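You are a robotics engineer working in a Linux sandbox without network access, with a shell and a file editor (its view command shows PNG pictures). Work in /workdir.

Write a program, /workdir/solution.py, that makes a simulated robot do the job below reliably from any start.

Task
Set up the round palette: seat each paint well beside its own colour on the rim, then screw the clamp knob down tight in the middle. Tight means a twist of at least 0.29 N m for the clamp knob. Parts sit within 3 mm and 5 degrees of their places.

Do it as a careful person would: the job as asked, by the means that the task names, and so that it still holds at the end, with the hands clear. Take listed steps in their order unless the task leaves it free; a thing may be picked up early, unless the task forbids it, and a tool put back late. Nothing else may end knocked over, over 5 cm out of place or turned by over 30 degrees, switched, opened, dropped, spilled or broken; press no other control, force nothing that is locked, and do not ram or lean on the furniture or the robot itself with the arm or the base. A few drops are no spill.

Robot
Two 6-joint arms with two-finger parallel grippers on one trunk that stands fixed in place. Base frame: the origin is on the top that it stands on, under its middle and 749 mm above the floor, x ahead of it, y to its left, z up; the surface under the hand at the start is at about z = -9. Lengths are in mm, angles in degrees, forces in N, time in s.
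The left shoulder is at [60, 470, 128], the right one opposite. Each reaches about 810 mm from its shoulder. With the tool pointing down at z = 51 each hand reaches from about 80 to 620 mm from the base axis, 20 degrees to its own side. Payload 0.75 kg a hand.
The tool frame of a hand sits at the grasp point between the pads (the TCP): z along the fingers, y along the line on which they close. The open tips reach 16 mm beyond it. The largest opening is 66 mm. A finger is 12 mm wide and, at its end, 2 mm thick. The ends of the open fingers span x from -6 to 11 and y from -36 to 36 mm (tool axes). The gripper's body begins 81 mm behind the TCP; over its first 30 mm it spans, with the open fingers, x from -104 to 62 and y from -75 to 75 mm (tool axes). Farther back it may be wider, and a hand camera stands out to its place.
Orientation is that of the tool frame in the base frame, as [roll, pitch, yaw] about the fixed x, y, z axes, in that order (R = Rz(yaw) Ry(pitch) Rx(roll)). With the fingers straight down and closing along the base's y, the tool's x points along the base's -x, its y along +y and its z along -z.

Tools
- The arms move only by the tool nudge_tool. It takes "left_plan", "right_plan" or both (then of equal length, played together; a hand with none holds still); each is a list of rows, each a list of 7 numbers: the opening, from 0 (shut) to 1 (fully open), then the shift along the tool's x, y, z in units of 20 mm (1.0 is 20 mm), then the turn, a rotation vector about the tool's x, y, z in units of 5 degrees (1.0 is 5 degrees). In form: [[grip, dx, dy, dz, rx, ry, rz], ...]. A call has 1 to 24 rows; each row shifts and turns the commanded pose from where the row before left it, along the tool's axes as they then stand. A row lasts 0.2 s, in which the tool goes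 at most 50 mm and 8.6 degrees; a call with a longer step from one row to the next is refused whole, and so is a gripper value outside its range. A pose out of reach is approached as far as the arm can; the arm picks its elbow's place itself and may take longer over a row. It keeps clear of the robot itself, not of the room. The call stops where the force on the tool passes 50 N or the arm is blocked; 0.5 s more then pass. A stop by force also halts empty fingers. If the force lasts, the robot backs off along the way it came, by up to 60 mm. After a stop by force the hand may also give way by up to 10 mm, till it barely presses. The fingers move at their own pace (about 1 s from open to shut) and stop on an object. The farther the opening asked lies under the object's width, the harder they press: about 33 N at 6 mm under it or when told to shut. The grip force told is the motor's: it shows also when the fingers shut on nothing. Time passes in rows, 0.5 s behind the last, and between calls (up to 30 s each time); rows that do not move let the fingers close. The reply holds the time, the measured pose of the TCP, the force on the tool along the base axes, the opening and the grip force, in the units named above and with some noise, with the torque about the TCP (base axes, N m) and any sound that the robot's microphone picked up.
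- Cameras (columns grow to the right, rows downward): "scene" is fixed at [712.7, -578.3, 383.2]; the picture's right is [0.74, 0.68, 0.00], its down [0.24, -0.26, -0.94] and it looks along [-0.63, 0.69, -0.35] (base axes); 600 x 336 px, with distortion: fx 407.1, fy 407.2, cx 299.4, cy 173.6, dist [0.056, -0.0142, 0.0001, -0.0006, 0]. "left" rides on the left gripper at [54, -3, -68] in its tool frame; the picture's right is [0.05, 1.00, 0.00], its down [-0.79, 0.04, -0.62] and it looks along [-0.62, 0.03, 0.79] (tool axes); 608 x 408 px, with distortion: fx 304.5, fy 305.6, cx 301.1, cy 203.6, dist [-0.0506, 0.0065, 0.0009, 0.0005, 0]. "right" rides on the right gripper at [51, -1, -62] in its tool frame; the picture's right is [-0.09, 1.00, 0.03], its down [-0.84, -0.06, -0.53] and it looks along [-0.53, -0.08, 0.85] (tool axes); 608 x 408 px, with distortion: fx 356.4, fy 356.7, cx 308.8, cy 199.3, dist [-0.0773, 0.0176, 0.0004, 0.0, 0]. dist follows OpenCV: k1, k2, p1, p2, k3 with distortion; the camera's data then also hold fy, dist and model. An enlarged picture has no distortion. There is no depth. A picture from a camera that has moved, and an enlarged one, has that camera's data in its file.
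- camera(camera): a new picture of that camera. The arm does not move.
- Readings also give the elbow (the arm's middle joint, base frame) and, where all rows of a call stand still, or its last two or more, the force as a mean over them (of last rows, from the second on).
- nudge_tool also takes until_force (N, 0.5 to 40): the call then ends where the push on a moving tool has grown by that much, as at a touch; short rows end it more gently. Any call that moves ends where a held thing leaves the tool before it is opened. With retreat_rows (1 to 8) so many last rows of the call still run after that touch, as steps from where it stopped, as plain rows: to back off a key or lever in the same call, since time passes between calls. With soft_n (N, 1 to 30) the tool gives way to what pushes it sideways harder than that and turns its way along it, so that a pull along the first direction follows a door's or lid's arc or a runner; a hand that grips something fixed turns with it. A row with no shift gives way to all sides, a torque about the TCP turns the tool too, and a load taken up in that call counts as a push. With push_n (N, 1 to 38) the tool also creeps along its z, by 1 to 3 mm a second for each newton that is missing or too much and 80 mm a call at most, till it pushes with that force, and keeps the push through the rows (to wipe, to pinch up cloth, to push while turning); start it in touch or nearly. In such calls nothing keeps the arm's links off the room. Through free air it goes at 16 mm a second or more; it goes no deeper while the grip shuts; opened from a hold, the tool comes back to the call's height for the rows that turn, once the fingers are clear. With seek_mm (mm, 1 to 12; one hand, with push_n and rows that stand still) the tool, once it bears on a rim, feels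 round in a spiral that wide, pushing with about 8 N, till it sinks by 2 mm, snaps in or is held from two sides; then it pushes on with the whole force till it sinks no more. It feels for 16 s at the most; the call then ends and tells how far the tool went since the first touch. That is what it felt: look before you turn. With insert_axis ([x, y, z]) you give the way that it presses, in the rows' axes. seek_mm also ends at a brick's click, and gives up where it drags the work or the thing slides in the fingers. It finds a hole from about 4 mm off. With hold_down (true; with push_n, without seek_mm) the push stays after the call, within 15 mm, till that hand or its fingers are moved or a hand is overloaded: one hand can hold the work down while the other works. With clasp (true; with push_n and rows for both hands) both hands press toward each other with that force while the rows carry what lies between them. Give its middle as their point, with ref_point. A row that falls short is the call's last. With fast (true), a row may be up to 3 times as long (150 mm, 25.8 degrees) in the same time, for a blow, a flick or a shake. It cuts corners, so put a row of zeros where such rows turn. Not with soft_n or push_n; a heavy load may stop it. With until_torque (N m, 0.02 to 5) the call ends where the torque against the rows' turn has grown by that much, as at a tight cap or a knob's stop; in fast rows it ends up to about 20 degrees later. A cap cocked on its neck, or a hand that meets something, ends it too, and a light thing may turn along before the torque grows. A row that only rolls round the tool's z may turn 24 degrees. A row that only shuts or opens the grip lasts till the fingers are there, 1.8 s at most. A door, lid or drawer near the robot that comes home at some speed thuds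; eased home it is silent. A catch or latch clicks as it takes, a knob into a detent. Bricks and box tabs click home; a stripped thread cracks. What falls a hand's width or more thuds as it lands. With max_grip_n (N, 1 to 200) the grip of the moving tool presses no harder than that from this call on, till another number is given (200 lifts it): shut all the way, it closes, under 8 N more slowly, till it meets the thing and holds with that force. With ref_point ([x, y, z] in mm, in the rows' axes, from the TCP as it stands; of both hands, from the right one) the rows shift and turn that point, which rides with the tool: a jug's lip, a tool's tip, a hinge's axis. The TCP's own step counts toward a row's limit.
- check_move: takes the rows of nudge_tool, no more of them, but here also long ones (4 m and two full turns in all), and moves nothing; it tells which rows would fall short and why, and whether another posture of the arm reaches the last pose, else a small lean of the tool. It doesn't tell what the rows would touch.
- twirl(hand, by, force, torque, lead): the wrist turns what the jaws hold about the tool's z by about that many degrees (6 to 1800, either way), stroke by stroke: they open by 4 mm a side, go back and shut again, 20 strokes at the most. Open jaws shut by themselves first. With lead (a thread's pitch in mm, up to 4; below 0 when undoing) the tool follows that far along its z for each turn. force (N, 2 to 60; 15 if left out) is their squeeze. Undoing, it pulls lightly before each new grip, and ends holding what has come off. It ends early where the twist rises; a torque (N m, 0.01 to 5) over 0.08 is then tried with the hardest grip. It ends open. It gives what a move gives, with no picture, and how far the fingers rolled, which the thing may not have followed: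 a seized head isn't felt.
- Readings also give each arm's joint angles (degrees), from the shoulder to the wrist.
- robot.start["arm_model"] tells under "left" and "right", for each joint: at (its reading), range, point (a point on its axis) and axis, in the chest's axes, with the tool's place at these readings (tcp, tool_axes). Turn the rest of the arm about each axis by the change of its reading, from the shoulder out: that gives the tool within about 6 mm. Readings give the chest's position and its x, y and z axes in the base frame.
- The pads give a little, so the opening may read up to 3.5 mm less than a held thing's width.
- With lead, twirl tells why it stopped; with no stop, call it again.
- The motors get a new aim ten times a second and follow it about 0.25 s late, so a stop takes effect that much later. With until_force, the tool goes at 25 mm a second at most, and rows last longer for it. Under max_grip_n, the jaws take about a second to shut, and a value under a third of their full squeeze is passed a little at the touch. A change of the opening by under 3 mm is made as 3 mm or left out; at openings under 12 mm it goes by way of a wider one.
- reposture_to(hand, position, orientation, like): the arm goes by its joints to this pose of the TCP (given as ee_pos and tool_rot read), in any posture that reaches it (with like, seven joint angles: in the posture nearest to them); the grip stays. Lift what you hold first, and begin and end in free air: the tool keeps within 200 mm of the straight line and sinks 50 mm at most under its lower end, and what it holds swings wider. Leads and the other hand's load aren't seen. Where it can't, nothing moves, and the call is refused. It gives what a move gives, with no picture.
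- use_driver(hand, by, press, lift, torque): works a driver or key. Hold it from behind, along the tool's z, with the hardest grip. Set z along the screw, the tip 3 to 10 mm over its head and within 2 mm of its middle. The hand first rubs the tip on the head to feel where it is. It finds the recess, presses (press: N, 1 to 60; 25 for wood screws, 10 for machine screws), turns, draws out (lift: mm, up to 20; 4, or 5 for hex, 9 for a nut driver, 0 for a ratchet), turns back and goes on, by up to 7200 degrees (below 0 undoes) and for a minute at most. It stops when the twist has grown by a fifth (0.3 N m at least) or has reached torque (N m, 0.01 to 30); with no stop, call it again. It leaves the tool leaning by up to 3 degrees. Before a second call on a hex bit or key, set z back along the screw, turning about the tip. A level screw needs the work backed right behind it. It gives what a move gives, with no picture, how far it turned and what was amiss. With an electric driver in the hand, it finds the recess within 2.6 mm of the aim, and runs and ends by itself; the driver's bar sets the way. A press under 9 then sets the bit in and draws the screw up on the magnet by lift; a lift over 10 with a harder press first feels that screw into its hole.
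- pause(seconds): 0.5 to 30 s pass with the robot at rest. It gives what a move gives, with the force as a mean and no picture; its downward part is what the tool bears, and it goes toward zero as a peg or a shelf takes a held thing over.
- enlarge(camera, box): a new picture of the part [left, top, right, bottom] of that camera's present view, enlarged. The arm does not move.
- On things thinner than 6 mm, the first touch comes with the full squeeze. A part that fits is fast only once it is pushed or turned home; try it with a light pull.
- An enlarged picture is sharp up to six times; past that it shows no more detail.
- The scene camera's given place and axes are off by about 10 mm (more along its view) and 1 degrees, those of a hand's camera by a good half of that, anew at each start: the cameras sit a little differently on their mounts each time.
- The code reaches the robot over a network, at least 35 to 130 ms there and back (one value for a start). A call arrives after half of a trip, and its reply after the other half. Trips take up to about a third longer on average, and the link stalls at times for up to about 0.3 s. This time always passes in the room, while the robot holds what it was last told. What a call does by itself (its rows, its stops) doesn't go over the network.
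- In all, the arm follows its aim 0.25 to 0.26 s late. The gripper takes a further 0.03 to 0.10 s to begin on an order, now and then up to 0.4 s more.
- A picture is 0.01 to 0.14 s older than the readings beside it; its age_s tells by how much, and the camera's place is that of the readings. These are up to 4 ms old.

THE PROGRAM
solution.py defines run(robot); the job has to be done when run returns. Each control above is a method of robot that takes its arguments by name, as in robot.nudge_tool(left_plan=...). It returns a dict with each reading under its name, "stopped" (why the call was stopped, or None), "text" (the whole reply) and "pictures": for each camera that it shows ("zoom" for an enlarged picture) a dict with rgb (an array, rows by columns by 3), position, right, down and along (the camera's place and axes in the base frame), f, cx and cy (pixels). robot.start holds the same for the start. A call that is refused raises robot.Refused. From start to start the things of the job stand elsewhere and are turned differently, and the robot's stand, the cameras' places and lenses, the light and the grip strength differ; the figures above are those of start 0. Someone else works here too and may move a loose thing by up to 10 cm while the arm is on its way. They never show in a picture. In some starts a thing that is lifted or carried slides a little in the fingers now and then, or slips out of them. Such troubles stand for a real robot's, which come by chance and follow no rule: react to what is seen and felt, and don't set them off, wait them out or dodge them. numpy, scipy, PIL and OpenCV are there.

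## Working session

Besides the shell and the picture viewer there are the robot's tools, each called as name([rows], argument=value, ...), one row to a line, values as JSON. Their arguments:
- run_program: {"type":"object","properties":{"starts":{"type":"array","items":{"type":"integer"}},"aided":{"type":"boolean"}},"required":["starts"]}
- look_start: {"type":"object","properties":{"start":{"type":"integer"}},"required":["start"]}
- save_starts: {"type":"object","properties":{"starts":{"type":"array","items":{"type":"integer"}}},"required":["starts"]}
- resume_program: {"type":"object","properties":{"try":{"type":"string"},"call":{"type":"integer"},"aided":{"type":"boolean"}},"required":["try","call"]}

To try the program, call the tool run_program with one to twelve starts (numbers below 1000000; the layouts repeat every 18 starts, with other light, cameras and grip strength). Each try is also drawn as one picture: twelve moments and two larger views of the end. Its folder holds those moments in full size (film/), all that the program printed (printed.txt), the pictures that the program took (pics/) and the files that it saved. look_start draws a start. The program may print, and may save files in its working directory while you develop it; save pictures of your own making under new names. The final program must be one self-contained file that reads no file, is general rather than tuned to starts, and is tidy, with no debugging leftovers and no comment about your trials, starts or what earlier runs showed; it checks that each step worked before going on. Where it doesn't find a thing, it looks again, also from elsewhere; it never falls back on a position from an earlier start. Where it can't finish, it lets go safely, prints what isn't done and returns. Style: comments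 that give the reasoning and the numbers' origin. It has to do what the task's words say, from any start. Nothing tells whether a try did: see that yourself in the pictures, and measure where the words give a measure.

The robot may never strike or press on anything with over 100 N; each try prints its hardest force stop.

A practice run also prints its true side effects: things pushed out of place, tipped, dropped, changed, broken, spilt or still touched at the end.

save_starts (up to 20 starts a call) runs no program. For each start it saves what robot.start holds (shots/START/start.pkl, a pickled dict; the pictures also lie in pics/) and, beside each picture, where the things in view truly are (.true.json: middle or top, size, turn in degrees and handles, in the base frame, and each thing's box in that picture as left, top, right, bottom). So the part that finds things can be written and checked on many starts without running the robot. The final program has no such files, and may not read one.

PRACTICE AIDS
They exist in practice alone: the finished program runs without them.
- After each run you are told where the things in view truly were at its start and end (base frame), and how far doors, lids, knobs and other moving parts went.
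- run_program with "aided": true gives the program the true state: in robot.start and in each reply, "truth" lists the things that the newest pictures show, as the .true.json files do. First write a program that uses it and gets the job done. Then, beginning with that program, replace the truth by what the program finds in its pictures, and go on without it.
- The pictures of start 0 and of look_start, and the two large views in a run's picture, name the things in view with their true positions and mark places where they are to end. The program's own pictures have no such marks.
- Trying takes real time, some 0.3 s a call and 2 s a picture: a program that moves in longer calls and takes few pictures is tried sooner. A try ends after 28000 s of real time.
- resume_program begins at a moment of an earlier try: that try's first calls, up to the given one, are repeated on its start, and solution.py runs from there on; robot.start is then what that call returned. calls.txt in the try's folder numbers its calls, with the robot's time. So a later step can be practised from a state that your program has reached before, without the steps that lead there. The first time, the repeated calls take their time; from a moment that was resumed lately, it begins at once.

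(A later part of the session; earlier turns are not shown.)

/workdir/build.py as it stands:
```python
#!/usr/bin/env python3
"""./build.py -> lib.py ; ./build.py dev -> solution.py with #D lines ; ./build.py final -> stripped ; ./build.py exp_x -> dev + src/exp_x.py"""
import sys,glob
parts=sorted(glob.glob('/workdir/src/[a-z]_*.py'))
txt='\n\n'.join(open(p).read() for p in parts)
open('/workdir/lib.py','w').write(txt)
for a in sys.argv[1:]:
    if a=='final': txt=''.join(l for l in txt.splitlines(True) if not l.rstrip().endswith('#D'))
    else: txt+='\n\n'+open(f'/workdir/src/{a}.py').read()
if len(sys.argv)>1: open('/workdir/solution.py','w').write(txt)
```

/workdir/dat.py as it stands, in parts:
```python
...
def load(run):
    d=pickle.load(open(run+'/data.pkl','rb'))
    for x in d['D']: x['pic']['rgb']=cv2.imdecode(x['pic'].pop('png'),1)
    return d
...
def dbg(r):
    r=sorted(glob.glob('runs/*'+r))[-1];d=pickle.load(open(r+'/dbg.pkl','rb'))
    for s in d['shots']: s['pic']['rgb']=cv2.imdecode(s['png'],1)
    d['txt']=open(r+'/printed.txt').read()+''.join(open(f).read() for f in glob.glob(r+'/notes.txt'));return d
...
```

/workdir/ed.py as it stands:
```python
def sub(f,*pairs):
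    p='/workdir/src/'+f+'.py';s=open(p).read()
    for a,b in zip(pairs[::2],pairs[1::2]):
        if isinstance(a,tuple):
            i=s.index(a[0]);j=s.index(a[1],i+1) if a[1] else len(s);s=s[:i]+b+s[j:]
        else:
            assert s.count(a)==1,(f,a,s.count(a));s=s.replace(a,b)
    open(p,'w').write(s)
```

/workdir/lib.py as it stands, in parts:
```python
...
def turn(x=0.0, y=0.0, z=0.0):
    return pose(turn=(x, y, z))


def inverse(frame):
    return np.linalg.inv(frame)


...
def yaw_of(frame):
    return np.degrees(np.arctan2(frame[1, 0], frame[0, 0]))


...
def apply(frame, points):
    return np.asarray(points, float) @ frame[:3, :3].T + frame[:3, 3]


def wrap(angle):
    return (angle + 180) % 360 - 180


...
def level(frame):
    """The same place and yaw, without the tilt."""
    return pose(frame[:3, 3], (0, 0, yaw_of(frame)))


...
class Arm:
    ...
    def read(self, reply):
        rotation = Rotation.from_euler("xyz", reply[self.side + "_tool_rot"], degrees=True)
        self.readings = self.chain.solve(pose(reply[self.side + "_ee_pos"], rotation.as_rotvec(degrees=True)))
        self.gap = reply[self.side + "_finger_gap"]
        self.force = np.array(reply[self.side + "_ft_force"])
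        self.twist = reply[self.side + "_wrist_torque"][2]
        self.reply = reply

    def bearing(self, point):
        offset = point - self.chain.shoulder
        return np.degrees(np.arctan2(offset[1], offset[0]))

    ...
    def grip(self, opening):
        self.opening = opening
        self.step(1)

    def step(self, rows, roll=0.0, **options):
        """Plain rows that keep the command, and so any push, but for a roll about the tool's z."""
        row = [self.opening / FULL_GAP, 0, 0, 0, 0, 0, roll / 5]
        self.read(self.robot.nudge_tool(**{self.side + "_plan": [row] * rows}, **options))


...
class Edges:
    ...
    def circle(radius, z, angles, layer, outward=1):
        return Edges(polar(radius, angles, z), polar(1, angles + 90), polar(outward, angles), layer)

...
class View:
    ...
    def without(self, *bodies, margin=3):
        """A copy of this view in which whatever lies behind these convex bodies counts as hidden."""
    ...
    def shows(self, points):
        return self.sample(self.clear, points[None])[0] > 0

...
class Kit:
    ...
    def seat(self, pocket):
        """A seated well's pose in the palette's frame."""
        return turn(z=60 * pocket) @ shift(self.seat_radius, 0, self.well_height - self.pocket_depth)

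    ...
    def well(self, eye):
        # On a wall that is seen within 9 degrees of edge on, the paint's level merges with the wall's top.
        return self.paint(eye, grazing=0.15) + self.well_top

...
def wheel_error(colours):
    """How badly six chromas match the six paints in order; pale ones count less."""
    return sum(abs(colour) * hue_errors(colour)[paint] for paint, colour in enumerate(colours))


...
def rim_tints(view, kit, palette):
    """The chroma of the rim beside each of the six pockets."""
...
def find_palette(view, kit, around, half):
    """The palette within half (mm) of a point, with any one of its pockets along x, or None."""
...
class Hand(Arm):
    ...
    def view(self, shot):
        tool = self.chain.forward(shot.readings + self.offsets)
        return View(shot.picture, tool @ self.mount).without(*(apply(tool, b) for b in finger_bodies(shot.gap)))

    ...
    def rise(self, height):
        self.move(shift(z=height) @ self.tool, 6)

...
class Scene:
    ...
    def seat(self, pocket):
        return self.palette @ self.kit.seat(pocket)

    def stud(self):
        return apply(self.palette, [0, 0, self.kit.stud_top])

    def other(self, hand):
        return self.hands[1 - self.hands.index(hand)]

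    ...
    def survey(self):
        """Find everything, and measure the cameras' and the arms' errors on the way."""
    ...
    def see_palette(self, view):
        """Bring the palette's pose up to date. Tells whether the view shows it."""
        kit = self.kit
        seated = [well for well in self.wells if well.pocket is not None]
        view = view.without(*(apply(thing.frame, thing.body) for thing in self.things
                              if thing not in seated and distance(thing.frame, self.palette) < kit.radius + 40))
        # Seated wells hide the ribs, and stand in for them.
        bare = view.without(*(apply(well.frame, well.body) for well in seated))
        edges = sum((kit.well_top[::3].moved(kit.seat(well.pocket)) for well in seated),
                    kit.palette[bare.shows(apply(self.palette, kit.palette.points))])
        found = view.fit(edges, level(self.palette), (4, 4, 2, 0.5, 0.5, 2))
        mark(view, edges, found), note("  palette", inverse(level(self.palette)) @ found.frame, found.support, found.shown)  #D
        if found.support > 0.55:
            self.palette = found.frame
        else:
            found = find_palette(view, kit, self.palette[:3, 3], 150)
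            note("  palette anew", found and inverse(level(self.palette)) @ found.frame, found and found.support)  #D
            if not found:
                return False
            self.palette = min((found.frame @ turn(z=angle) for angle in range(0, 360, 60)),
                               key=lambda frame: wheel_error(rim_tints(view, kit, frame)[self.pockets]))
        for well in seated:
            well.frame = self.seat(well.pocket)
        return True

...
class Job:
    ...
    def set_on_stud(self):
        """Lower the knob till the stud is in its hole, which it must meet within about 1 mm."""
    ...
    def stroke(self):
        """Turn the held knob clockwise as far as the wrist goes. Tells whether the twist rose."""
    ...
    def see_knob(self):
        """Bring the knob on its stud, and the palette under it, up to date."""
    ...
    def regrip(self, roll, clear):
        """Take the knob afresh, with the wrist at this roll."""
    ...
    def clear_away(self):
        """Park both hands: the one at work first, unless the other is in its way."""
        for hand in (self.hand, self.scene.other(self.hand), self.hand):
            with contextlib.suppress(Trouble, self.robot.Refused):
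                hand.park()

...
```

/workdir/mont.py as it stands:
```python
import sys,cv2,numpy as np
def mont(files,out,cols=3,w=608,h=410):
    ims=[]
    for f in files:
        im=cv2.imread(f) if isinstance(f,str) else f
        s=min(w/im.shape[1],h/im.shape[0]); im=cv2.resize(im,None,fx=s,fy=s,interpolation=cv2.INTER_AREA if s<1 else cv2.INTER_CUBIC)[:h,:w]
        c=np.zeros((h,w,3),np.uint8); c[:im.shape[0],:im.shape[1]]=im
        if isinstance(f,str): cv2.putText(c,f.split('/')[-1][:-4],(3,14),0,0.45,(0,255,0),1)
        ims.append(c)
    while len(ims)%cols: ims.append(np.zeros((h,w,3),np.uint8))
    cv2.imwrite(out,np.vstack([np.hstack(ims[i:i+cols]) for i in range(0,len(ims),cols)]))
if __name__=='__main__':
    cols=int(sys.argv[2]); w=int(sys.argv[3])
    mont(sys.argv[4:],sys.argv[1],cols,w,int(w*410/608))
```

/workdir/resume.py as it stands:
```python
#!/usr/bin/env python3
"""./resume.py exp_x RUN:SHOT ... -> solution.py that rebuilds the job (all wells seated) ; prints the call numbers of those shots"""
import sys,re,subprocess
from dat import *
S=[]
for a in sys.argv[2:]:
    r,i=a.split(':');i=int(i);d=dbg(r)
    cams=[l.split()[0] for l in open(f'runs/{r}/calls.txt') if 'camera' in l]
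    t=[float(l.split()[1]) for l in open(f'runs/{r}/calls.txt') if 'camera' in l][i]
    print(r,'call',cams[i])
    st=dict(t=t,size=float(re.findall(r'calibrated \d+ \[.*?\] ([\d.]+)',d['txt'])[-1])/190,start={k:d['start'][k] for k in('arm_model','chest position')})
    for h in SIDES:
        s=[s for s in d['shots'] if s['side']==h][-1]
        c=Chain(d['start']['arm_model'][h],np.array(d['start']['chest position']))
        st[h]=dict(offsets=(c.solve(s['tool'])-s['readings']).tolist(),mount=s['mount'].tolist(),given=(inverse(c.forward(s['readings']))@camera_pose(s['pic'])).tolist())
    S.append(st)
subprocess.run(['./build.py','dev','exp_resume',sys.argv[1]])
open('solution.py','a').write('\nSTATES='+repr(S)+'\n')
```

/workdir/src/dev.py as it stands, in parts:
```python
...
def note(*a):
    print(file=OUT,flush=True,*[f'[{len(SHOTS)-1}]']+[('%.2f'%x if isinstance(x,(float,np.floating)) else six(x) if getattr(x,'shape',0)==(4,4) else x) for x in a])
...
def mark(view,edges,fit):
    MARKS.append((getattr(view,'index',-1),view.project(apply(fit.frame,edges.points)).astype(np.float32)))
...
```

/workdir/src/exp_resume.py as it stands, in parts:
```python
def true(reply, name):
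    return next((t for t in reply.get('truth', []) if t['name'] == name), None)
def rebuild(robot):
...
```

```bash
cd /workdir && cat runs/025_start7/notes.txt; cat runs/026_start2/notes.txt | cut -c4- | awk '/gripped|pushed|opened/{printf "%s:",$0; for(i=0;i<6;i++){getline; printf " %s=%s",$1,$2}; print ""; next}1'; sed -n '/== the clamp knob/,$p' runs/024_start2/notes.txt | grep -v -E "hold|spot|TWIST|UNDO|held" | cut -c1-130 | tail -32
```

```text
[0]   palette [ 1.7  1.2 -1.1 -0.5 -2.0  2.7] 0.44 0.58
[0]   palette anew None None
   palette [ 1.7  0.4  2.0 -0.1  0.4 -0.0] 0.80 0.73
   knob [ 0.6  0.5 -8.5] 0.83 1.00 -45.04
   regrip left 26.20 [ 3.4 -7.6  0.2] 8.54
 gripped: tool=-0 knob=0 pal=-0 twist=-1 gap=62 fz=-1
 pushed: tool=-0 knob=0 pal=-0 twist=-8 gap=62 fz=15
 tighten
    tool    1    3    6    8   10   13   15   18   20   23   25   28   30   33   35   38   40   43   45   48   50   53
    knob    1    2    3    5    6    8   10   11   13   15   17   18   20   22   24   25   26   27   28   29   30   31
     pal   -0   -0   -0   -0   -0   -0   -0   -0   -0   -0   -0   -0   -0   -0   -0   -0   -0   -0   -0   -0   -0   -0
   twist   33   29   38   34   40   45   35   43   46   52   29   44   54   48   40   42   45   39   40   45   49   28
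     gap   62   62   62   62   62   58   58   58   58   58   62   62   62   62   62   62   62   65   65   65   65   65
      fz   15   11   10   11   10   14   10    9    8   10    8   10    9   10    9    8    9   13    7    8    9    7
 unpushed: tool=54 knob=30 pal=-0 twist=5 gap=62 fz=3
 opened: tool=53 knob=29 pal=-0 twist=1 gap=18 fz=7
   palette [-0.1 -0.2  0.5  0.2  0.4 -0.1] 0.86 0.68
   knob [ 0.9  0.5 -8.7] 0.96 0.88 -45.15
   regrip left 26.50 [ 0.3 -3.0  5.8] 8.68
 gripped: tool=39 knob=25 pal=-0 twist=12 gap=65 fz=5
 pushed: tool=39 knob=25 pal=-0 twist=32 gap=65 fz=14
 undo
    tool   38   36   33   31   28   25   23   20   18   16   13   11    8    5    3    0   -2   -5   -7  -10  -12  -15
    knob   24   22   20   18   15   13   11    9    8    7    5    3    0   -3   -5   -8  -10  -13  -15  -18  -20  -23
     pal   -0   -0   -0   -0   -0   -0   -0   -0   -0   -0   -0   -0   -0   -0   -0   -0   -0   -0   -0   -0   -0   -0
   twist  -35  -29  -21  -23  -28  -23  -18  -25  -28  -37  -41  -36  -29  -25  -22  -21  -22  -18  -13  -16  -18  -13
     gap   65   65   62   62   62   62   62   62   62   58   58   58   58   58   58   58   58   58   58   58   58   58
      fz   12   12   11   13   11   14   14   14   14   14   14   15   14   13   16   14   13   14   14   14   13   14
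[84]   palette [ 0.1 -0.7  0.1 -0.3  0.5 -0.1] 0.90 0.75
[84]   knob [ 1.0 -0.4 -7.5] 0.93 0.86 -32.39
[84]   regrip left 25.80 [-2.2  3.0  1.7] 7.53
[84]   stroke -157.37 25.80 0.13 [  7.1 -11.0  -2.0] None
[85]   palette [ 2.5 -3.0 -0.1 -0.2  0.4 -0.7] 0.91 0.72
[85]   knob [ 1.2 -0.2 -8.3] 0.88 0.91 -33.06
[85]   regrip left 25.80 [-3.0  6.0  0.5] 8.29
[85]   stroke 107.00 25.80 -0.39 [ 1.5 -2.7  1.4] stopped in row 7 (left hand): the torque grew by the amount asked; the commanded
[86]   palette [ 2.9  0.3  0.5 -0.2  0.5 -2.9] 0.49 0.58
[86]   palette anew None None
[86] TROUBLE the palette is not under the hand
[87]   palette [ 2.0  0.4  1.3 -0.2 -0.1 -2.4] 0.49 0.84
[87]   palette anew [ 1.9  0.5  4.2 -3.4 -2.7 48.9] 0.50
[88]   palette [ 1.3 -0.4 -4.2 -0.2  0.4 -0.6] 0.88 0.73
[88]   knob [ 1.0 -0.2 -8.1] 0.92 0.97 -44.74
[88]   regrip left 26.50 [-1.3  1.4  1.9] 8.14
[88]   stroke 134.25 26.50 -0.26 [ 1.5 -1.8  2.3] stopped in row 3 (left hand): the torque grew by the amount asked; the commanded
[89]   palette [-0.2  0.5 -0.6 -0.6  0.6 -0.6] 0.91 0.55
[90]   palette [-0.2 -0.3  1.3 -0.1  0.3  0.2] 0.84 0.76
[90]   knob [ 0.8  0.4 -8.3] 0.88 0.99 -45.08
[90]   regrip left 26.20 [ 4.7 -8.8 -0.2] 8.28
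[91]   palette [-0.1  0.4 -0.6  0.1  0.3  0.2] 0.82 0.73
[91]   knob [ 0.9  0.5 -9.0] 0.83 0.90 -44.90
[91]   regrip left 26.50 [ 3.4 -5.6 -0.4] 8.96
[92]   palette [-0.5  0.3  0.1  0.0  0.3 -0.1] 0.80 0.68
[92]   knob [ 0.7  0.4 -9.3] 0.84 0.79 -45.03
[92]   regrip left 26.20 [ 5.2 -7.0  0.6] 9.31
[93]   palette [ 0.0 -0.0  0.1  0.2  0.4 -0.1] 0.83 0.68
[93]   knob [ 0.7  0.5 -8.9] 0.79 0.93 -45.13
[94]   palette [ 0.2 -0.3 -0.6  0.2  0.3  0.1] 0.83 0.70
[94]   knob [ 0.9  0.6 -8.4] 0.77 1.00 -45.08
[94]   regrip left 26.50 [ 1.8 -3.0  6.8] 8.39
```

```bash
cd /workdir && cat crop.py show.py; python3 - <<'E'
from dat import *
ims=[]
for r,i in (('025_start7',0),('024_start9',59),('024_start2',86),('024_start2',87)):
    d=dbg(r);s=d['shots'][i];im=s['pic']['rgb'][...,::-1].copy()
    for k,p in d['marks']:
        if k==i:
            for u in p: cv2.circle(im,(int(u[0]),int(u[1])),1,(0,255,0),-1)
    ims.append(im)
cv2.imwrite('/tmp/m.png',np.vstack([np.hstack(ims[:2]),np.hstack(ims[2:])]))
E
grep -E "^\[(5[7-9]|6[0-2])\]" runs/024_start9/notes.txt | cut -c1-170
```

```text
#!/usr/bin/env python3
"""crop.py run:idx[:m] ... ; crops around centre, :m draws the last mark"""
import sys,pickle,cv2,numpy as np,glob,functools
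@functools.cache
def D(r): return pickle.load(open(sorted(glob.glob('runs/*'+r))[-1]+'/dbg.pkl','rb'))
L=[]
for a in sys.argv[1:]:
    r,i,*m=a.split(':');i=int(i);d=D(r);im=cv2.imdecode(d['shots'][i]['png'],1)[...,::-1].copy()
    for P in [P for k,P in d['marks'] if k==i][-1:] if m else []:
        for u in P: cv2.circle(im,tuple(np.round(u*8).astype(int)),5,(0,255,0),-1,cv2.LINE_AA,3)
    im=im[:330,84:524].copy();cv2.putText(im,a[4:],(3,322),0,.6,(0,255,255),1);L.append(im)
c=min(4,len(L)) if len(L)!=6 else 3
while len(L)%c: L.append(L[0]*0)
cv2.imwrite('/tmp/m.png',np.vstack([np.hstack(L[k:k+c]) for k in range(0,len(L),c)]))
#!/usr/bin/env python3
"""show.py run cols width idx... -> /tmp/m.png with marks"""
import sys,pickle,cv2,numpy as np,glob,mont
r=sorted(glob.glob('runs/*'+sys.argv[1]))[-1];d=pickle.load(open(r+'/dbg.pkl','rb'));cols,w=int(sys.argv[2]),int(sys.argv[3])
I=[]
for a in sys.argv[4:]:
    I+=list(range(int(a.split('-')[0]),int(a.split('-')[-1])+1))
L=[]
for i in I:
    if i>=len(d['shots']): break
    im=cv2.imdecode(d['shots'][i]['png'],1)[...,::-1].copy()
    for k,P in d['marks']:
        if k==i:
            for u in P: cv2.circle(im,tuple(np.round(u*8).astype(int)),7,(0,255,0),-1,cv2.LINE_AA,3)
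    cv2.putText(im,f"{i} {d['shots'][i]['side'][0]}",(3,400),0,1.1,(0,255,255),2);L.append(im)
mont.mont(L,'/tmp/m.png',cols,w,w*408//608)
[57]   held [ 0.1 -0.1  0.2  0.0  0.0 -0.1] 0.99 0.50 2.60 [ 1.3 -0.6  1.6]
[57]   palette [ 0.0 -1.1  0.0  0.5 -0.2 -0.0] 0.64 0.57
[58]   held [ 0.0  0.0 -0.0  0.0  0.0 -0.0] 0.98 0.50 2.60 [ 0.3 -2.0  3.5]
[58]   palette [-0.1  0.4 -0.2  0.7 -0.3 -0.0] 0.55 0.51
[58]   OFF 1 [-1.1  1.2  1.0 -0.3 -0.2 -0.1]
[59]   held [-0.0  0.0 -0.0  0.0  0.0 -0.0] 0.97 0.50 2.60 [ 0.6 -2.4  2.2]
[59]   palette [-0.2  0.7 -0.4  0.2 -0.0  1.3] 0.47 0.48
[59]   palette anew None None
[59] TROUBLE the palette is not under the hand
[60]   spot the permanent rose well [-0.4 -1.7  0.6  0.5 -0.0 -0.1] 1.00 1.00 28
[61]   palette [-0.1  0.6  0.3  0.7  0.2  0.0] 0.92 0.95
[61]   SITS the gamboge well [-0.4 -0.3 -1.0  1.7  0.5 -0.1] 0.90 0.51 -0.28 45.94
[61]   SITS the phthalo blue well [ 0.5 -0.7 -0.6 -0.8 -0.5 -0.2] 0.89 0.95 -0.08 -144.43
[61]   SITS the lemon yellow well [ 0.4 -0.4 -1.0 -1.4  0.3  0.4] 0.94 0.75 -0.38 56.34
[61]   SITS the scarlet well [ 0.5  0.8 -1.1  1.2  0.4  0.0] 0.95 0.92 -0.56 5.94
[61] == the permanent rose well left 3.67 [22.9  3.3  9.3] lean 0.00 pocket 4 spare 284.42 105.38
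[62]   spot the permanent rose well [ 1.4 -0.1  0.4  0.2 -0.3 -0.2] 0.99 0.87 2
```

View /tmp/m.png

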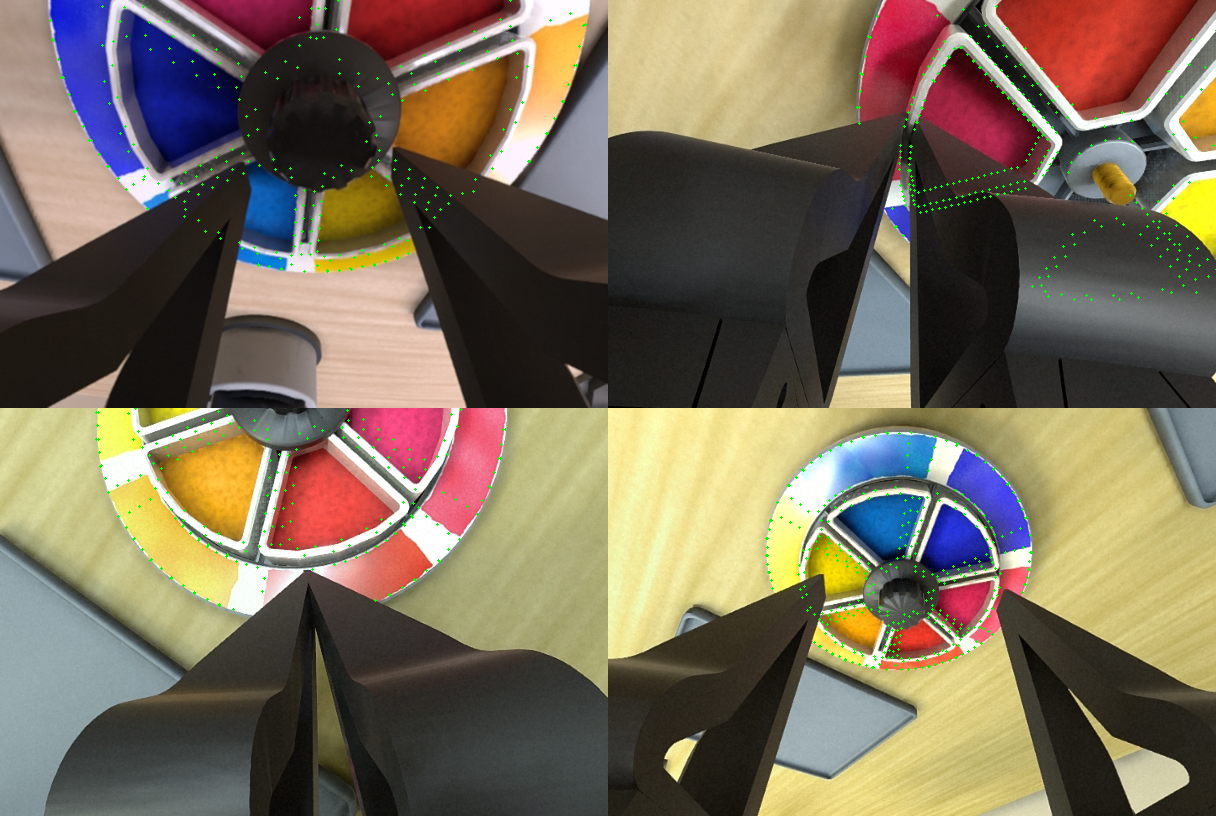

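```bash
cd /workdir && python3 - <<'E'
from ed import sub
sub('h_scene',
('        # Seated wells hide the ribs, and stand in for them.','        for well in seated:\n            well.frame = self.seat'),
'''
        def fit(guess):     # seated wells hide the ribs, and stand in for them
            seats = [kit.seat(well.pocket) for well in seated]
            bare = view.without(*(apply(guess @ seat, kit.well_body) for seat in seats))
            edges = sum(map(kit.well_top[::3].moved, seats), kit.palette[bare.shows(apply(guess, kit.palette.points))])
            return view.fit(edges, level(guess), (4, 4, 2, 0.5, 0.5, 2))

        found = fit(self.palette)
        note("  palette", inverse(level(self.palette)) @ found.frame, found.support, found.shown)  #D
        if found.support < 0.65:        # it may have been pushed or turned
            ring = view.fit(kit.ring, level(self.palette), (10, 10, 2, 0.5, 0.5, 0.1), (14, 8, 5, 3)).frame
            guesses = [ring @ turn(z=angle) for angle in range(-24, 25, 6)]
            anew = find_palette(view, kit, self.palette[:3, 3], 150)
            if anew:
                guesses.append(anew.frame)
            # All six pockets look alike, so the colours have to tell which is which.
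            moved = max((fit(min((guess @ turn(z=angle) for angle in range(0, 360, 60)),
                                 key=lambda frame: wheel_error(rim_tints(view, kit, frame)[self.pockets])))
                         for guess in guesses), key=lambda other: other.support)
            note("  palette anew", inverse(level(self.palette)) @ moved.frame, moved.support, moved.shown)  #D
            if moved.support > found.support + 0.1:
                found = moved
        mark(view, kit.palette, found)  #D
        if found.support < 0.4:
            return False
        self.palette = found.frame
''')
E
cat > src/exp_undo2.py <<'E'
def _run(robot):
    job = rebuild(robot); hand, sc = job.hand, job.scene
    def state():
        p, k = true(hand.reply, 'round palette'), true(hand.reply, 'clamp knob')
        return np.array([yaw_of(hand.tool), k['yaw'], p['yaw']])
    def series(tag, n, roll):
        rows = []
        for _ in range(n):
            hand.step(1, roll=roll); d = -wrap(state() - s0)
            rows.append([d[0], d[1] - d[2], d[2], hand.twist * 100, hand.gap * 10 % 100, hand.force[2]])
        if n == 1: return note(tag, np.array(rows[0]))
        note(tag)
        for name, r in zip(('tool', 'knob', 'pal', 'twist', 'gap', 'fz'), np.array(rows).T): note('  %5s' % name, ' '.join('%4.0f' % x for x in r))
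    roll = wrap(hand.bearing(sc.stud()) - yaw_of(hand.tool @ turn(y=180)))
    hand.grip(hand.opening); s0 = state()
    job.regrip(roll, 1); series('gripped', 1, 0)
    if sc.kit.size > 1.03:
        hand.step(8, push_n=12); series('pushed', 1, 0)
        series('tighten', 24, 2.5)
    series('undo', 22, -2.5)
E
./resume.py exp_undo2 024_start7:119 024_start2:90 024_start13:95 024_start9:95
```

```text
024_start7 call 607
024_start2 call 374
024_start13 call 387
024_start9 call 384
```

resume_program(try="024_start7", call=607, aided=true)

```text
start 7: the program ran to its end; ended at 905 s after 62 calls; force stops 0; side effects: wheel base is still touched; wheel knob is still touched; wheel knob was turned back after it was tightened; picture: runs/027_start7/film.png
truly, at the start (base frame, mm): round palette middle [174.0, 38.0, 18.0], turned -74.0 degrees; scarlet paint well middle [153.0, -180.0, 11.0], turned 136.0 degrees; gamboge paint well middle [116.0, 207.0, 11.0], turned 32.0 degrees; lemon yellow paint well middle [407.0, -157.0, 5.0], turned 169.0 degrees; phthalo blue paint well middle [426.0, 80.0, 5.0], turned 123.0 degrees; ultramarine paint well middle [208.0, 332.0, 11.0], turned 113.0 degrees; permanent rose paint well middle [222.0, -222.0, 11.0], turned 152.0 degrees; clamp knob middle [132.0, -246.0, 11.0], turned -89.0 degrees; knob tray middle [213.0, -196.0, 0.0], turned -87.0 degrees; well tray middle [176.0, 270.0, 0.0], turned -86.0 degrees
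truly, at the end (base frame, mm): round palette middle [234.0, 21.0, 18.0], turned -89.0 degrees; scarlet paint well middle [274.0, -2.0, 22.0], turned -118.0 degrees; gamboge paint well middle [235.0, -26.0, 22.0], turned -179.0 degrees; lemon yellow paint well middle [195.0, -4.0, 22.0], turned 121.0 degrees; phthalo blue paint well middle [193.0, 42.0, 22.0], turned 62.0 degrees; ultramarine paint well middle [233.0, 66.0, 22.0], turned 1.0 degrees; permanent rose paint well middle [274.0, 45.0, 22.0], turned -58.0 degrees; clamp knob middle [234.0, 21.0, 45.0], turned -115.0 degrees; well tray middle [176.0, 270.0, 0.0], turned -86.0 degrees; knob tray middle [213.0, -196.0, 0.0], turned -87.0 degrees
```

resume_program(try="024_start2", call=374, aided=true)

```text
start 2: the program ran to its end; ended at 597 s after 36 calls; force stops 0; side effects: wheel base is still touched; wheel knob is still touched; wheel knob was turned back after it was tightened; picture: runs/028_start2/film.png
truly, at the start (base frame, mm): round palette middle [274.0, 63.0, 14.0], turned -84.0 degrees; scarlet paint well middle [257.0, 247.0, 7.0], turned 158.0 degrees; gamboge paint well middle [204.0, -105.0, 7.0], turned -102.0 degrees; lemon yellow paint well middle [335.0, 350.0, 7.0], turned 23.0 degrees; phthalo blue paint well middle [457.0, 136.0, 1.0], turned 38.0 degrees; ultramarine paint well middle [286.0, -231.0, 7.0], turned -3.0 degrees; permanent rose paint well middle [323.0, -121.0, 7.0], turned -120.0 degrees; clamp knob middle [87.0, -287.0, 2.0], turned 21.0 degrees; knob tray middle [264.0, -175.0, -2.0], turned -95.0 degrees; well tray middle [321.0, 303.0, -2.0], turned -100.0 degrees
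truly, at the end (base frame, mm): round palette middle [280.0, 47.0, 14.0], turned -105.0 degrees; scarlet paint well middle [310.0, 18.0, 16.0], turned -135.0 degrees; gamboge paint well middle [270.0, 7.0, 16.0], turned 165.0 degrees; lemon yellow paint well middle [241.0, 36.0, 16.0], turned 105.0 degrees; phthalo blue paint well middle [251.0, 75.0, 16.0], turned 45.0 degrees; ultramarine paint well middle [290.0, 86.0, 16.0], turned -15.0 degrees; permanent rose paint well middle [319.0, 57.0, 16.0], turned -75.0 degrees; clamp knob middle [280.0, 47.0, 37.0], turned 97.0 degrees; knob tray middle [264.0, -175.0, -2.0], turned -95.0 degrees; well tray middle [321.0, 303.0, -2.0], turned -100.0 degrees; stretching board middle [262.0, -187.0, -353.0], turned -7.0 degrees
```

```bash
cd /workdir && cat runs/027_start7/notes.txt runs/028_start2/notes.txt | cut -c4-
```

```text
   palette [ 1.7  1.3 -1.4 -0.4 -1.9  2.7] 0.42 0.58
   palette anew [-0.4 -1.7 -1.3  1.2 -2.7 -0.2] 0.47 0.58
   knob [  3.9  -2.6 -10.5] 0.86 0.99 -17.28
   regrip right 30.30 [-2.4 -5.9  1.0] 10.51
 gripped [ 1.1  0.0 -0.0  6.0  3.0  2.1]
 pushed [ 1.1  0.0 -0.0 10.0  3.0 13.0]
 tighten
    tool    3    6    8   11   13   16   18   20   22   24   27   29   32   34   37   39   41   44   46   48   51   53   55   58
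    knob    2    4    7    9   12   14   16   19   21   21   22   22   23   23   23   23   23   24   24   25   25   26   26   27
     pal   -0   -0   -0   -0   -0   -0   -0   -0   -0    1    2    3    3    3    3    3    3    4    5    6    7    8    9    9
   twist   14   11   13   11   12   19   29   40   63   75   77   80   78   76   74   61   86   88   94  105  102  115  109   99
     gap    3    3    3    3    3    3    3    3    3    3    3    3    3    3    0   97   97   97   97   97   97   97   97    0
      fz   11   10   10   11   10   10   11   11   10   12   11   12   12    8    7    8    8    7    7   10   10   10   11   10
 undo
    tool   58   57   54   51   49   46   44   41   39   36   34   31   29   26   24   21   19   16   14   11    9    6
    knob   27   26   23   21   18   16   13   11    8    6    3    1   -2   -4   -7   -9  -12  -14  -16  -19  -21  -24
     pal    9    9    9    9    9    9    9    9    9    9    9    9    9    9    9    9    9    9    9    9    9    9
   twist  -21  -59  -19  -19  -17  -13  -14  -12   -8  -13  -11  -11  -10  -11   -9  -12  -11  -13  -11  -14  -10  -12
     gap   97   97   97   97   97   97   97   97   97   97   97   97   97   97   97   97   97   97   97   97   97   97
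      fz    9   11    9    7    8    8    7    7    8    7    7    7    8    7    8    7    6    6    7    8    8    6
   palette [ 1.6  0.3  2.1 -0.0  0.4 -0.1] 0.81 0.73
   knob [ 0.6  0.5 -8.6] 0.90 1.00 -45.07
   regrip left 26.20 [ 4.7 -8.5  0.6] 8.61
 gripped [ -0.3   0.0  -0.0 -11.0  62.0   0.3]
 undo
    tool   -2   -5   -7  -10  -12  -15  -17  -20  -23  -25  -28  -30  -32  -35  -37  -40  -43  -45  -48  -50  -53  -55
    knob   -2   -5   -7  -10  -12  -15  -17  -20  -23  -25  -28  -30  -32  -35  -37  -40  -43  -45  -48  -51  -53  -56
     pal   -0   -0   -0   -0   -0   -0   -0   -0   -0   -0   -0   -0   -0   -0   -0   -0   -0   -0   -0   -0   -0   -0
   twist  -28  -21  -24  -18  -18  -19  -21  -17  -17  -21  -21  -17  -18  -19  -16  -14  -13  -11  -13  -12  -12  -12
     gap   62   62   62   62   62   62   62   62   62   62   62   62   62   62   62   62   62   62   62   62   62   62
      fz   -1   -1   -0    0    0   -0   -1   -0    0    0   -1    0    0    2    0   -0    0   -0   -1   -1    0    0
```

```bash
cd /workdir
python3 - <<'E'
s=open('/workdir/src/exp_undo2.py').read()
s=s[:s.index("    if sc.kit.size")]+'''    note([(t['name'][:5], t['tilt'], t['foot_top_z'], t['size']) for t in hand.reply['truth'] if 'tray' not in t['name']])
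    hand.step(10, push_n=28); series('pushed', 1, 0)
    series('tighten', 24, 2.5)
    series('tighten', 24, 2.5)
'''
open('/workdir/src/exp_long.py','w').write(s.replace("job.regrip(roll, 1)","job.regrip(roll - 15, 1)"))
E
./resume.py exp_long 024_start7:119 024_start2:90 024_start13:95 024_start9:95
```

```text
024_start7 call 607
024_start2 call 374
024_start13 call 387
024_start9 call 384
```

resume_program(try="024_start2", call=374, aided=true)

```text
start 2: the program ran to its end; ended at 622 s after 64 calls; force stops 0; side effects: wheel base is still touched; wheel knob is still touched; picture: runs/029_start2/film.png
truly, at the start (base frame, mm): round palette middle [274.0, 63.0, 14.0], turned -84.0 degrees; scarlet paint well middle [257.0, 247.0, 7.0], turned 158.0 degrees; gamboge paint well middle [204.0, -105.0, 7.0], turned -102.0 degrees; lemon yellow paint well middle [335.0, 350.0, 7.0], turned 23.0 degrees; phthalo blue paint well middle [457.0, 136.0, 1.0], turned 38.0 degrees; ultramarine paint well middle [286.0, -231.0, 7.0], turned -3.0 degrees; permanent rose paint well middle [323.0, -121.0, 7.0], turned -120.0 degrees; clamp knob middle [87.0, -287.0, 2.0], turned 21.0 degrees; knob tray middle [264.0, -175.0, -2.0], turned -95.0 degrees; well tray middle [321.0, 303.0, -2.0], turned -100.0 degrees
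truly, at the end (base frame, mm): round palette middle [281.0, 46.0, 14.0], turned -105.0 degrees; scarlet paint well middle [309.0, 17.0, 16.0], turned -135.0 degrees; gamboge paint well middle [271.0, 6.0, 16.0], turned 165.0 degrees; lemon yellow paint well middle [242.0, 35.0, 16.0], turned 105.0 degrees; phthalo blue paint well middle [252.0, 75.0, 16.0], turned 45.0 degrees; ultramarine paint well middle [291.0, 85.0, 16.0], turned -15.0 degrees; permanent rose paint well middle [319.0, 57.0, 16.0], turned -75.0 degrees; clamp knob middle [281.0, 46.0, 37.0], turned 3.0 degrees; knob tray middle [264.0, -175.0, -2.0], turned -95.0 degrees; well tray middle [321.0, 303.0, -2.0], turned -100.0 degrees; stretching board middle [262.0, -187.0, -353.0], turned -7.0 degrees
```

resume_program(try="024_start9", call=384, aided=true)

```text
start 9: the program ran to its end; ended at 633 s after 64 calls; force stops 0; side effects: wheel base is still touched; wheel knob is still touched; picture: runs/030_start9/film.png
truly, at the start (base frame, mm): round palette middle [176.0, 40.0, 17.0], turned 106.0 degrees; scarlet paint well middle [90.0, 200.0, 10.0], turned 40.0 degrees; gamboge paint well middle [304.0, -137.0, 10.0], turned -31.0 degrees; lemon yellow paint well middle [148.0, 322.0, 10.0], turned -2.0 degrees; phthalo blue paint well middle [16.0, -94.0, 4.0], turned -82.0 degrees; ultramarine paint well middle [224.0, -240.0, 10.0], turned 140.0 degrees; permanent rose paint well middle [196.0, 221.0, 10.0], turned -137.0 degrees; clamp knob middle [219.0, 340.0, 11.0], turned 32.0 degrees; well tray middle [240.0, -196.0, 0.0], turned 91.0 degrees; knob tray middle [139.0, 265.0, 0.0], turned 99.0 degrees
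truly, at the end (base frame, mm): round palette middle [175.0, 35.0, 17.0], turned 108.0 degrees; scarlet paint well middle [132.0, 45.0, 20.0], turned 78.0 degrees; gamboge paint well middle [162.0, 76.0, 20.0], turned 18.0 degrees; lemon yellow paint well middle [204.0, 68.0, 20.0], turned -42.0 degrees; phthalo blue paint well middle [217.0, 26.0, 20.0], turned -102.0 degrees; ultramarine paint well middle [188.0, -6.0, 20.0], turned -162.0 degrees; permanent rose paint well middle [146.0, 4.0, 20.0], turned 139.0 degrees; clamp knob middle [175.0, 35.0, 42.0], turned 163.0 degrees; well tray middle [240.0, -196.0, 0.0], turned 91.0 degrees; knob tray middle [139.0, 265.0, 0.0], turned 99.0 degrees
```

```bash
cd /workdir && cat runs/029_start2/notes.txt runs/030_start9/notes.txt | cut -c4-
```

```text
   palette [ 1.4  0.2  1.7  0.0  0.4 -0.1] 0.82 0.78
   knob [ 0.9  0.7 -8.5] 0.81 0.99 -45.06
   regrip left 26.50 [ 0.7 -0.3  3.1] 8.51
 gripped [-15.6   0.0  -0.0  -8.0  65.0   2.5]
 [('round', 0, [-9.0, 36.0], [177.0, 177.0, 45.0]), ('scarl', 0, [6.0, 27.0], [61.0, 46.0, 21.0]), ('gambo', 0, [6.0, 27.0], [61.0, 46.0, 21.0]), ('lemon', 0, [6.0, 27.0], [61.0, 46.0, 21.0]), ('phtha', 0, [6.0, 27.0], [61.0, 46.0, 21.0]), ('ultra', 0, [6.0, 27.0], [61.0, 46.0, 21.0]), ('perma', 0, [6.0, 27.0], [61.0, 46.0, 21.0]), ('clamp', 0, [27.0, 48.0], [48.0, 48.0, 21.0]), ('stret', 0, [-379.0, -328.0], [329.0, 248.0, 51.0])]
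 pushed [-15.6   0.0  -0.0   7.0  65.0  29.2]
 tighten
    tool  -14  -12   -9   -6   -4   -2    1    4    6    9   11   13   16   18   21   23   26   28   31   33   36   38   41   42
    knob    1    3    5    6    8    9   11   12   12   13   15   16   18   19   20   22   23   24   26   27   29   30   32   34
     pal   -0   -0   -0   -0   -0   -0   -0   -0   -0   -0   -0   -0   -0   -0   -0   -0   -0   -0   -0   -0   -0   -0   -0   -0
   twist   27   36   36   36   32   34   31   33   31   30   45   43   40   48   49   39   50   42   53   66   55   72   65   80
     gap   65   65   65   65   65   65   65   65   65   65   65   65   65   62   62   62   62   58   58   58   58   58   58   58
      fz   28   28   28   26   25   28   27   25   24   24   24   25   25   25   28   27   28   24   26   28   25   28   28   27
 tighten
    tool   45   47   50   53   55   57   58   58   59   59   60   60   60   61   61   61   62   62   63   63   63   64   64   65
    knob   36   38   40   42   43   44   44   43   43   42   42   42   41   41   41   40   40   40   39   39   39   38   38   38
     pal   -0   -0   -0   -0   -0   -0   -0   -0   -0   -0   -0   -0   -0   -0   -0   -0   -0   -0   -0   -0   -0   -0   -0   -0
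   twist   77   89   72   78   58   55   19   20   16   -4    3    3   34    7    3    9   14   27   -8   26   22   18    9    0
     gap   62   62   62   62   62   65   65   65   65   65   69   69   69   69   69   69   72   72   72   72   72   72   72   75
      fz   26   25   25   28   26   27   26   22   22   23   23   25   26   23   27   26   26   25   24   26   27   28   27   23
   palette [-1.4  0.3 -0.9 -0.5  0.4 -0.2] 0.76 0.52
   knob [ 0.6  0.2 -9.2] 0.90 0.92 164.84
   regrip left 27.50 [ 1.4 -7.3 -0.6] 9.20
 gripped [-15.8  -1.0  -0.0 -13.0  75.0   0.1]
 [('round', 0, [-7.0, 41.0], [187.0, 187.0, 47.0]), ('scarl', 0, [9.0, 31.0], [64.0, 49.0, 22.0]), ('gambo', 0, [9.0, 31.0], [64.0, 49.0, 22.0]), ('lemon', 0, [9.0, 31.0], [64.0, 49.0, 22.0]), ('phtha', 0, [9.0, 31.0], [64.0, 49.0, 22.0]), ('ultra', 0, [9.0, 31.0], [64.0, 49.0, 22.0]), ('perma', 0, [9.0, 31.0], [64.0, 49.0, 22.0]), ('clamp', 0, [31.0, 53.0], [51.0, 51.0, 23.0])]
 pushed [-16.1  -2.0  -0.0  12.0  78.0  31.1]
 tighten
    tool  -14  -12   -9   -7   -5   -2    0    2    5    7   10   12   15   17   20   22   25   27   30   32   34   37   40   42
    knob    0    2    4    5    7    9   10   12   14   16   17   19   22   23   25   27   29   30   32   33   35   36   37   39
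     pal   -0   -0   -0   -0   -0   -0   -0   -0   -0   -0   -0   -0   -0   -0   -0   -0   -0   -0   -0   -0   -0   -0   -0   -0
   twist   31   39   40   39   47   49   50   61   60   61   70   57   70   89   75   73   75   79   80   84   88   80   82   78
     gap   78   78   78   78   78   78   78   78   75   75   75   75   78   78   78   78   78   78   78   82   82   82   82   82
      fz   29   30   30   30   30   31   30   29   31   31   33   33   32   32   28   29   32   31   32   27   32   34   34   32
 tighten
    tool   45   47   50   52   55   58   60   62   65   67   70   72   75   78   79   80   80   81   81   81   81   81   82   83
    knob   40   42   43   44   46   47   47   48   49   51   52   54   55   57   59   60   60   60   59   59   59   59   59   59
     pal   -0   -0   -0   -0   -1   -1   -1   -1   -1   -1   -1   -1   -1   -1   -2   -2   -2   -2   -2   -3   -3   -3   -3   -3
   twist   82   78   61   74   72   71   65   95   79   74   45   66   68   71   44   63   36   34   12   21   47   47   62   28
     gap   82   82   82   78   78   75   75   72   72   72   72   72   72   72   72   72   72   72   75   75   75   75   78   82
      fz   35   32   33   34   33   34   32   37   34   33   34   32   33   35   32   33   34   35   34   35   32   33   34   34
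```

```bash
cd /workdir && python3 - <<'E'
s=open('/workdir/src/exp_undo2.py').read()
s=s[:s.index("    if sc.kit.size")]+'''    hand.step(10, push_n=28); series('pushed', 1, 0)
    series('tighten', 22, 2.5)
    series('still', 8, 0)
    hand.grip(42); series('opened', 1, 0)
    hand.rise(30); series('risen', 16, 0)
    for k in range(3):
        hand.read(robot.pause(seconds=10)); series('paused', 1, 0)
'''
open('/workdir/src/exp_long.py','w').write(s.replace("job.regrip(roll, 1)","job.regrip(roll - 15, 1)"))
import pickle
D=pickle.load(open('runs/027_start7/dbg.pkl','rb'))
o=D['log'][-24][2];print([(t['name'][:5], t['tilt'], t['foot_top_z'], t['size']) for t in o['truth'] if 'tray' not in t['name']]); print(o['text'][-600:])
D=pickle.load(open('runs/029_start2/dbg.pkl','rb'))
print(D['log'][-5][2]['text'][:300],D['log'][-5][2]['stopped'], [k for k in D['log'][-5][2]])
E
./resume.py exp_long 024_start7:119 024_start2:90 024_start13:95 024_start9:95
```

```text
[('round', 0, [-7.0, 44.0], [200.0, 200.0, 50.0]), ('scarl', 0, [10.0, 33.0], [69.0, 52.0, 23.0]), ('gambo', 0, [10.0, 33.0], [69.0, 52.0, 23.0]), ('lemon', 0, [10.0, 33.0], [69.0, 52.0, 23.0]), ('phtha', 0, [10.0, 33.0], [69.0, 52.0, 23.0]), ('ultra', 0, [10.0, 33.0], [69.0, 52.0, 23.0]), ('perma', 0, [10.0, 33.0], [69.0, 52.0, 23.0]), ('clamp', 0, [33.0, 57.0], [55.0, 55.0, 24.0])]
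09]
left_finger_gap: 0.0
left_grasp_force: 24.7
left_joint angles: [40.8, 25.8, 0.0, 102.0, 49.3, 58.8, 63.9]
left_elbow: [199.0, 350.1, 371.9]
right_ee_pos: [236.6, 13.7, 59.0]
right_tool_rot: [179.0, 1.3, -33.3]
right_ft_force: [0.7, 4.0, 10.7]
right_wrist_torque: [-0.3, 0.09, 1.09]
right_finger_gap: 29.7
right_grasp_force: 32.7
right_joint angles: [69.4, 36.7, 0.0, 67.7, 1.5, 76.4, -77.7]
right_elbow: [139.9, -258.0, 333.1]
right joints allow a turn about the tool's z of: [250.0, -100.0]
chest position: [0.1, 0.2, 127.9]
chest axes: [[1.0, 0.0, 0.0002], [0.0, 1.0, 0.0], [-0.0002, 0.0, 1.0]]
time_s: 618.5
left_ee_pos: [282.6, 50.4, 48.6]
left_tool_rot: [-175.1, -0.5, -61.3]
left_ft_force: [1.2, 9.8, 25.7]
left_wrist_torque: [-0.37, 0.7, 0.26]
left_finger_gap: 27.2
left_grasp_force: 31.8
left_joint angles: [64.1, 28.7, 0.0, 83.8, -5.3, 67.3, -175.2]
left_elbow: [146.0, 292.9, 362.9]
righ None ['stopped', 'text', 'time_s', 'left_ee_pos', 'left_tool_rot', 'left_ft_force', 'left_wrist_torque', 'left_finger_gap', 'left_grasp_force', 'left_joint angles', 'left_elbow', 'right_ee_pos', 'right_tool_rot', 'right_ft_force', 'right_wrist_torque', 'right_finger_gap', 'right_grasp_force', 'right_joint angles', 'right_elbow', "left joints allow a turn about the tool's z of", 'chest position', 'chest axes', 'truth']
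024_start7 call 607
024_start2 call 374
024_start13 call 387
024_start9 call 384
```

resume_program(try="024_start9", call=384, aided=true)

```text
start 9: the program ran to its end; ended at 670 s after 71 calls; force stops 0; side effects: wheel base is still touched; picture: runs/031_start9/film.png
truly, at the start (base frame, mm): round palette middle [176.0, 40.0, 17.0], turned 106.0 degrees; scarlet paint well middle [90.0, 200.0, 10.0], turned 40.0 degrees; gamboge paint well middle [304.0, -137.0, 10.0], turned -31.0 degrees; lemon yellow paint well middle [148.0, 322.0, 10.0], turned -2.0 degrees; phthalo blue paint well middle [16.0, -94.0, 4.0], turned -82.0 degrees; ultramarine paint well middle [224.0, -240.0, 10.0], turned 140.0 degrees; permanent rose paint well middle [196.0, 221.0, 10.0], turned -137.0 degrees; clamp knob middle [219.0, 340.0, 11.0], turned 32.0 degrees; well tray middle [240.0, -196.0, 0.0], turned 91.0 degrees; knob tray middle [139.0, 265.0, 0.0], turned 99.0 degrees
truly, at the end (base frame, mm): round palette middle [175.0, 41.0, 17.0], turned 105.0 degrees; scarlet paint well middle [133.0, 52.0, 20.0], turned 75.0 degrees; gamboge paint well middle [165.0, 83.0, 20.0], turned 15.0 degrees; lemon yellow paint well middle [206.0, 73.0, 20.0], turned -45.0 degrees; phthalo blue paint well middle [217.0, 29.0, 20.0], turned -105.0 degrees; ultramarine paint well middle [187.0, -1.0, 20.0], turned -165.0 degrees; permanent rose paint well middle [145.0, 11.0, 20.0], turned 136.0 degrees; clamp knob middle [175.0, 41.0, 42.0], turned -152.0 degrees; well tray middle [240.0, -196.0, 0.0], turned 91.0 degrees; knob tray middle [139.0, 265.0, 0.0], turned 99.0 degrees
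```

```bash
cd /workdir && cat runs/031_start9/notes.txt | cut -c4-
```

```text
   palette [-1.0 -0.3 -1.1 -0.4  0.4 -0.1] 0.72 0.52
   knob [ 0.3  0.0 -9.2] 0.93 0.94 164.93
   regrip left 27.50 [ 0.1 -3.2  4.9] 9.21
 gripped [-15.4  -1.0  -0.0   4.0  75.0   5.0]
 pushed [-15.4  -2.0  -0.0  -2.0  75.0  30.6]
 tighten
    tool  -14  -11   -9   -7   -4   -2    0    3    5    8   10   13   15   18   20   23   25   28   30   33   35   38
    knob   -1    2    4    6    7    9   11   13   14   16   18   21   22   24   26   28   30   31   32   34   35   36
     pal   -0   -0   -0   -0   -0   -0   -0   -0   -0   -0   -0   -0   -0   -0   -0   -0   -0   -0   -0   -0   -0   -0
   twist   24   34   40   40   41   53   54   65   66   65   68   62   63   65   77   63   68   76   83   73   74   74
     gap   75   75   75   75   75   75   75   75   75   75   75   75   75   75   75   75   78   78   78   78   78   78
      fz   26   27   30   30   29   30   31   29   30   32   32   30   32   29   31   30   30   29   32   32   32   32
 still
    tool   39   39   39   39   39   39   39   39
    knob   37   37   38   38   38   38   38   38
     pal   -0   -0   -0   -0   -0   -0   -0   -0
   twist   32   35   28   28   17   16   31   23
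     gap   82   82   82   82   82   82   82   82
      fz   32   32   29   33   32   30   29   27
 opened [39.3 37.0 -0.0  1.0 19.0  0.0]
 risen
    tool   39   39   39   39   39   39   39   39   39   39   39   39   39   39   39   39
    knob   35   35   35   34   34   33   33   32   32   32   31   31   31   31   31   30
     pal   -0   -0   -0   -0   -0   -0   -0   -0   -0   -0   -0   -0   -0   -0   -0   -0
   twist   12   12   11   11    9   11   12    8   10   14   10   10    9    8    9   10
     gap   19   19   19   19   19   19   19   19   19   19   19   19   19   19   19   19
      fz   -4   -4   -5   -5   -5   -4   -4   -6   -4   -5   -5   -5   -4   -4   -5   -5
 paused [39.2 24.0 -0.0 11.0 19.0 -4.0]
 paused [39.2 16.0 -0.0 12.0 19.0 -4.0]
 paused [39.2 10.0 -0.0 12.0 19.0 -3.7]
```

```bash
cd /workdir
cat > src/exp_bare.py <<'E'
def true(reply, name):
    return next((t for t in reply.get('truth', []) if t['name'] == name), None)
def _run(robot):
    job = Job(robot); sc = job.scene
    job.clear_away(); sc.survey()
    job.set_on_stud()
    def state():
        hand = job.hand
        p, k = true(hand.reply, 'round palette'), true(hand.reply, 'clamp knob')
        return np.array([yaw_of(hand.tool), k['yaw'], p['yaw']])
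    def series(tag, n, roll):
        rows = []; hand = job.hand
        for _ in range(n):
            hand.step(1, roll=roll); d = -wrap(state() - s0)
            rows.append([d[0], d[1] - d[2], d[2], hand.twist * 100, hand.force[2]])
        if n == 1: return note(tag, np.array(rows[0]))
        note(tag)
        for name, r in zip(('tool', 'knob', 'pal', 'twist', 'fz'), np.array(rows).T): note('  %5s' % name, ' '.join('%4.0f' % x for x in r))
    def tr(): note('TRUE', state()[1] - state()[2], true(job.hand.reply, 'clamp knob')['foot_top_z'], true(job.hand.reply, 'round palette')['foot_top_z'])
    tr(); job.stroke(); tr(); job.load = None
    stops = 0
    for k in range(14):
        job.regrip(-150, 3); stops = stops + 1 if job.stroke() else 0; tr()
        if stops == 2: break
    job.regrip(0, 1); s0 = state()
    job.hand.step(10, push_n=28)
    series('tighten', 10, 2.5)
    job.hand.grip(42); job.hand.rise(30); job.see_knob(); tr()
    for k in range(2):
        robot.pause(seconds=15); series('paused', 1, 0)
E
./build.py dev exp_bare
```

```text
(no output)
```

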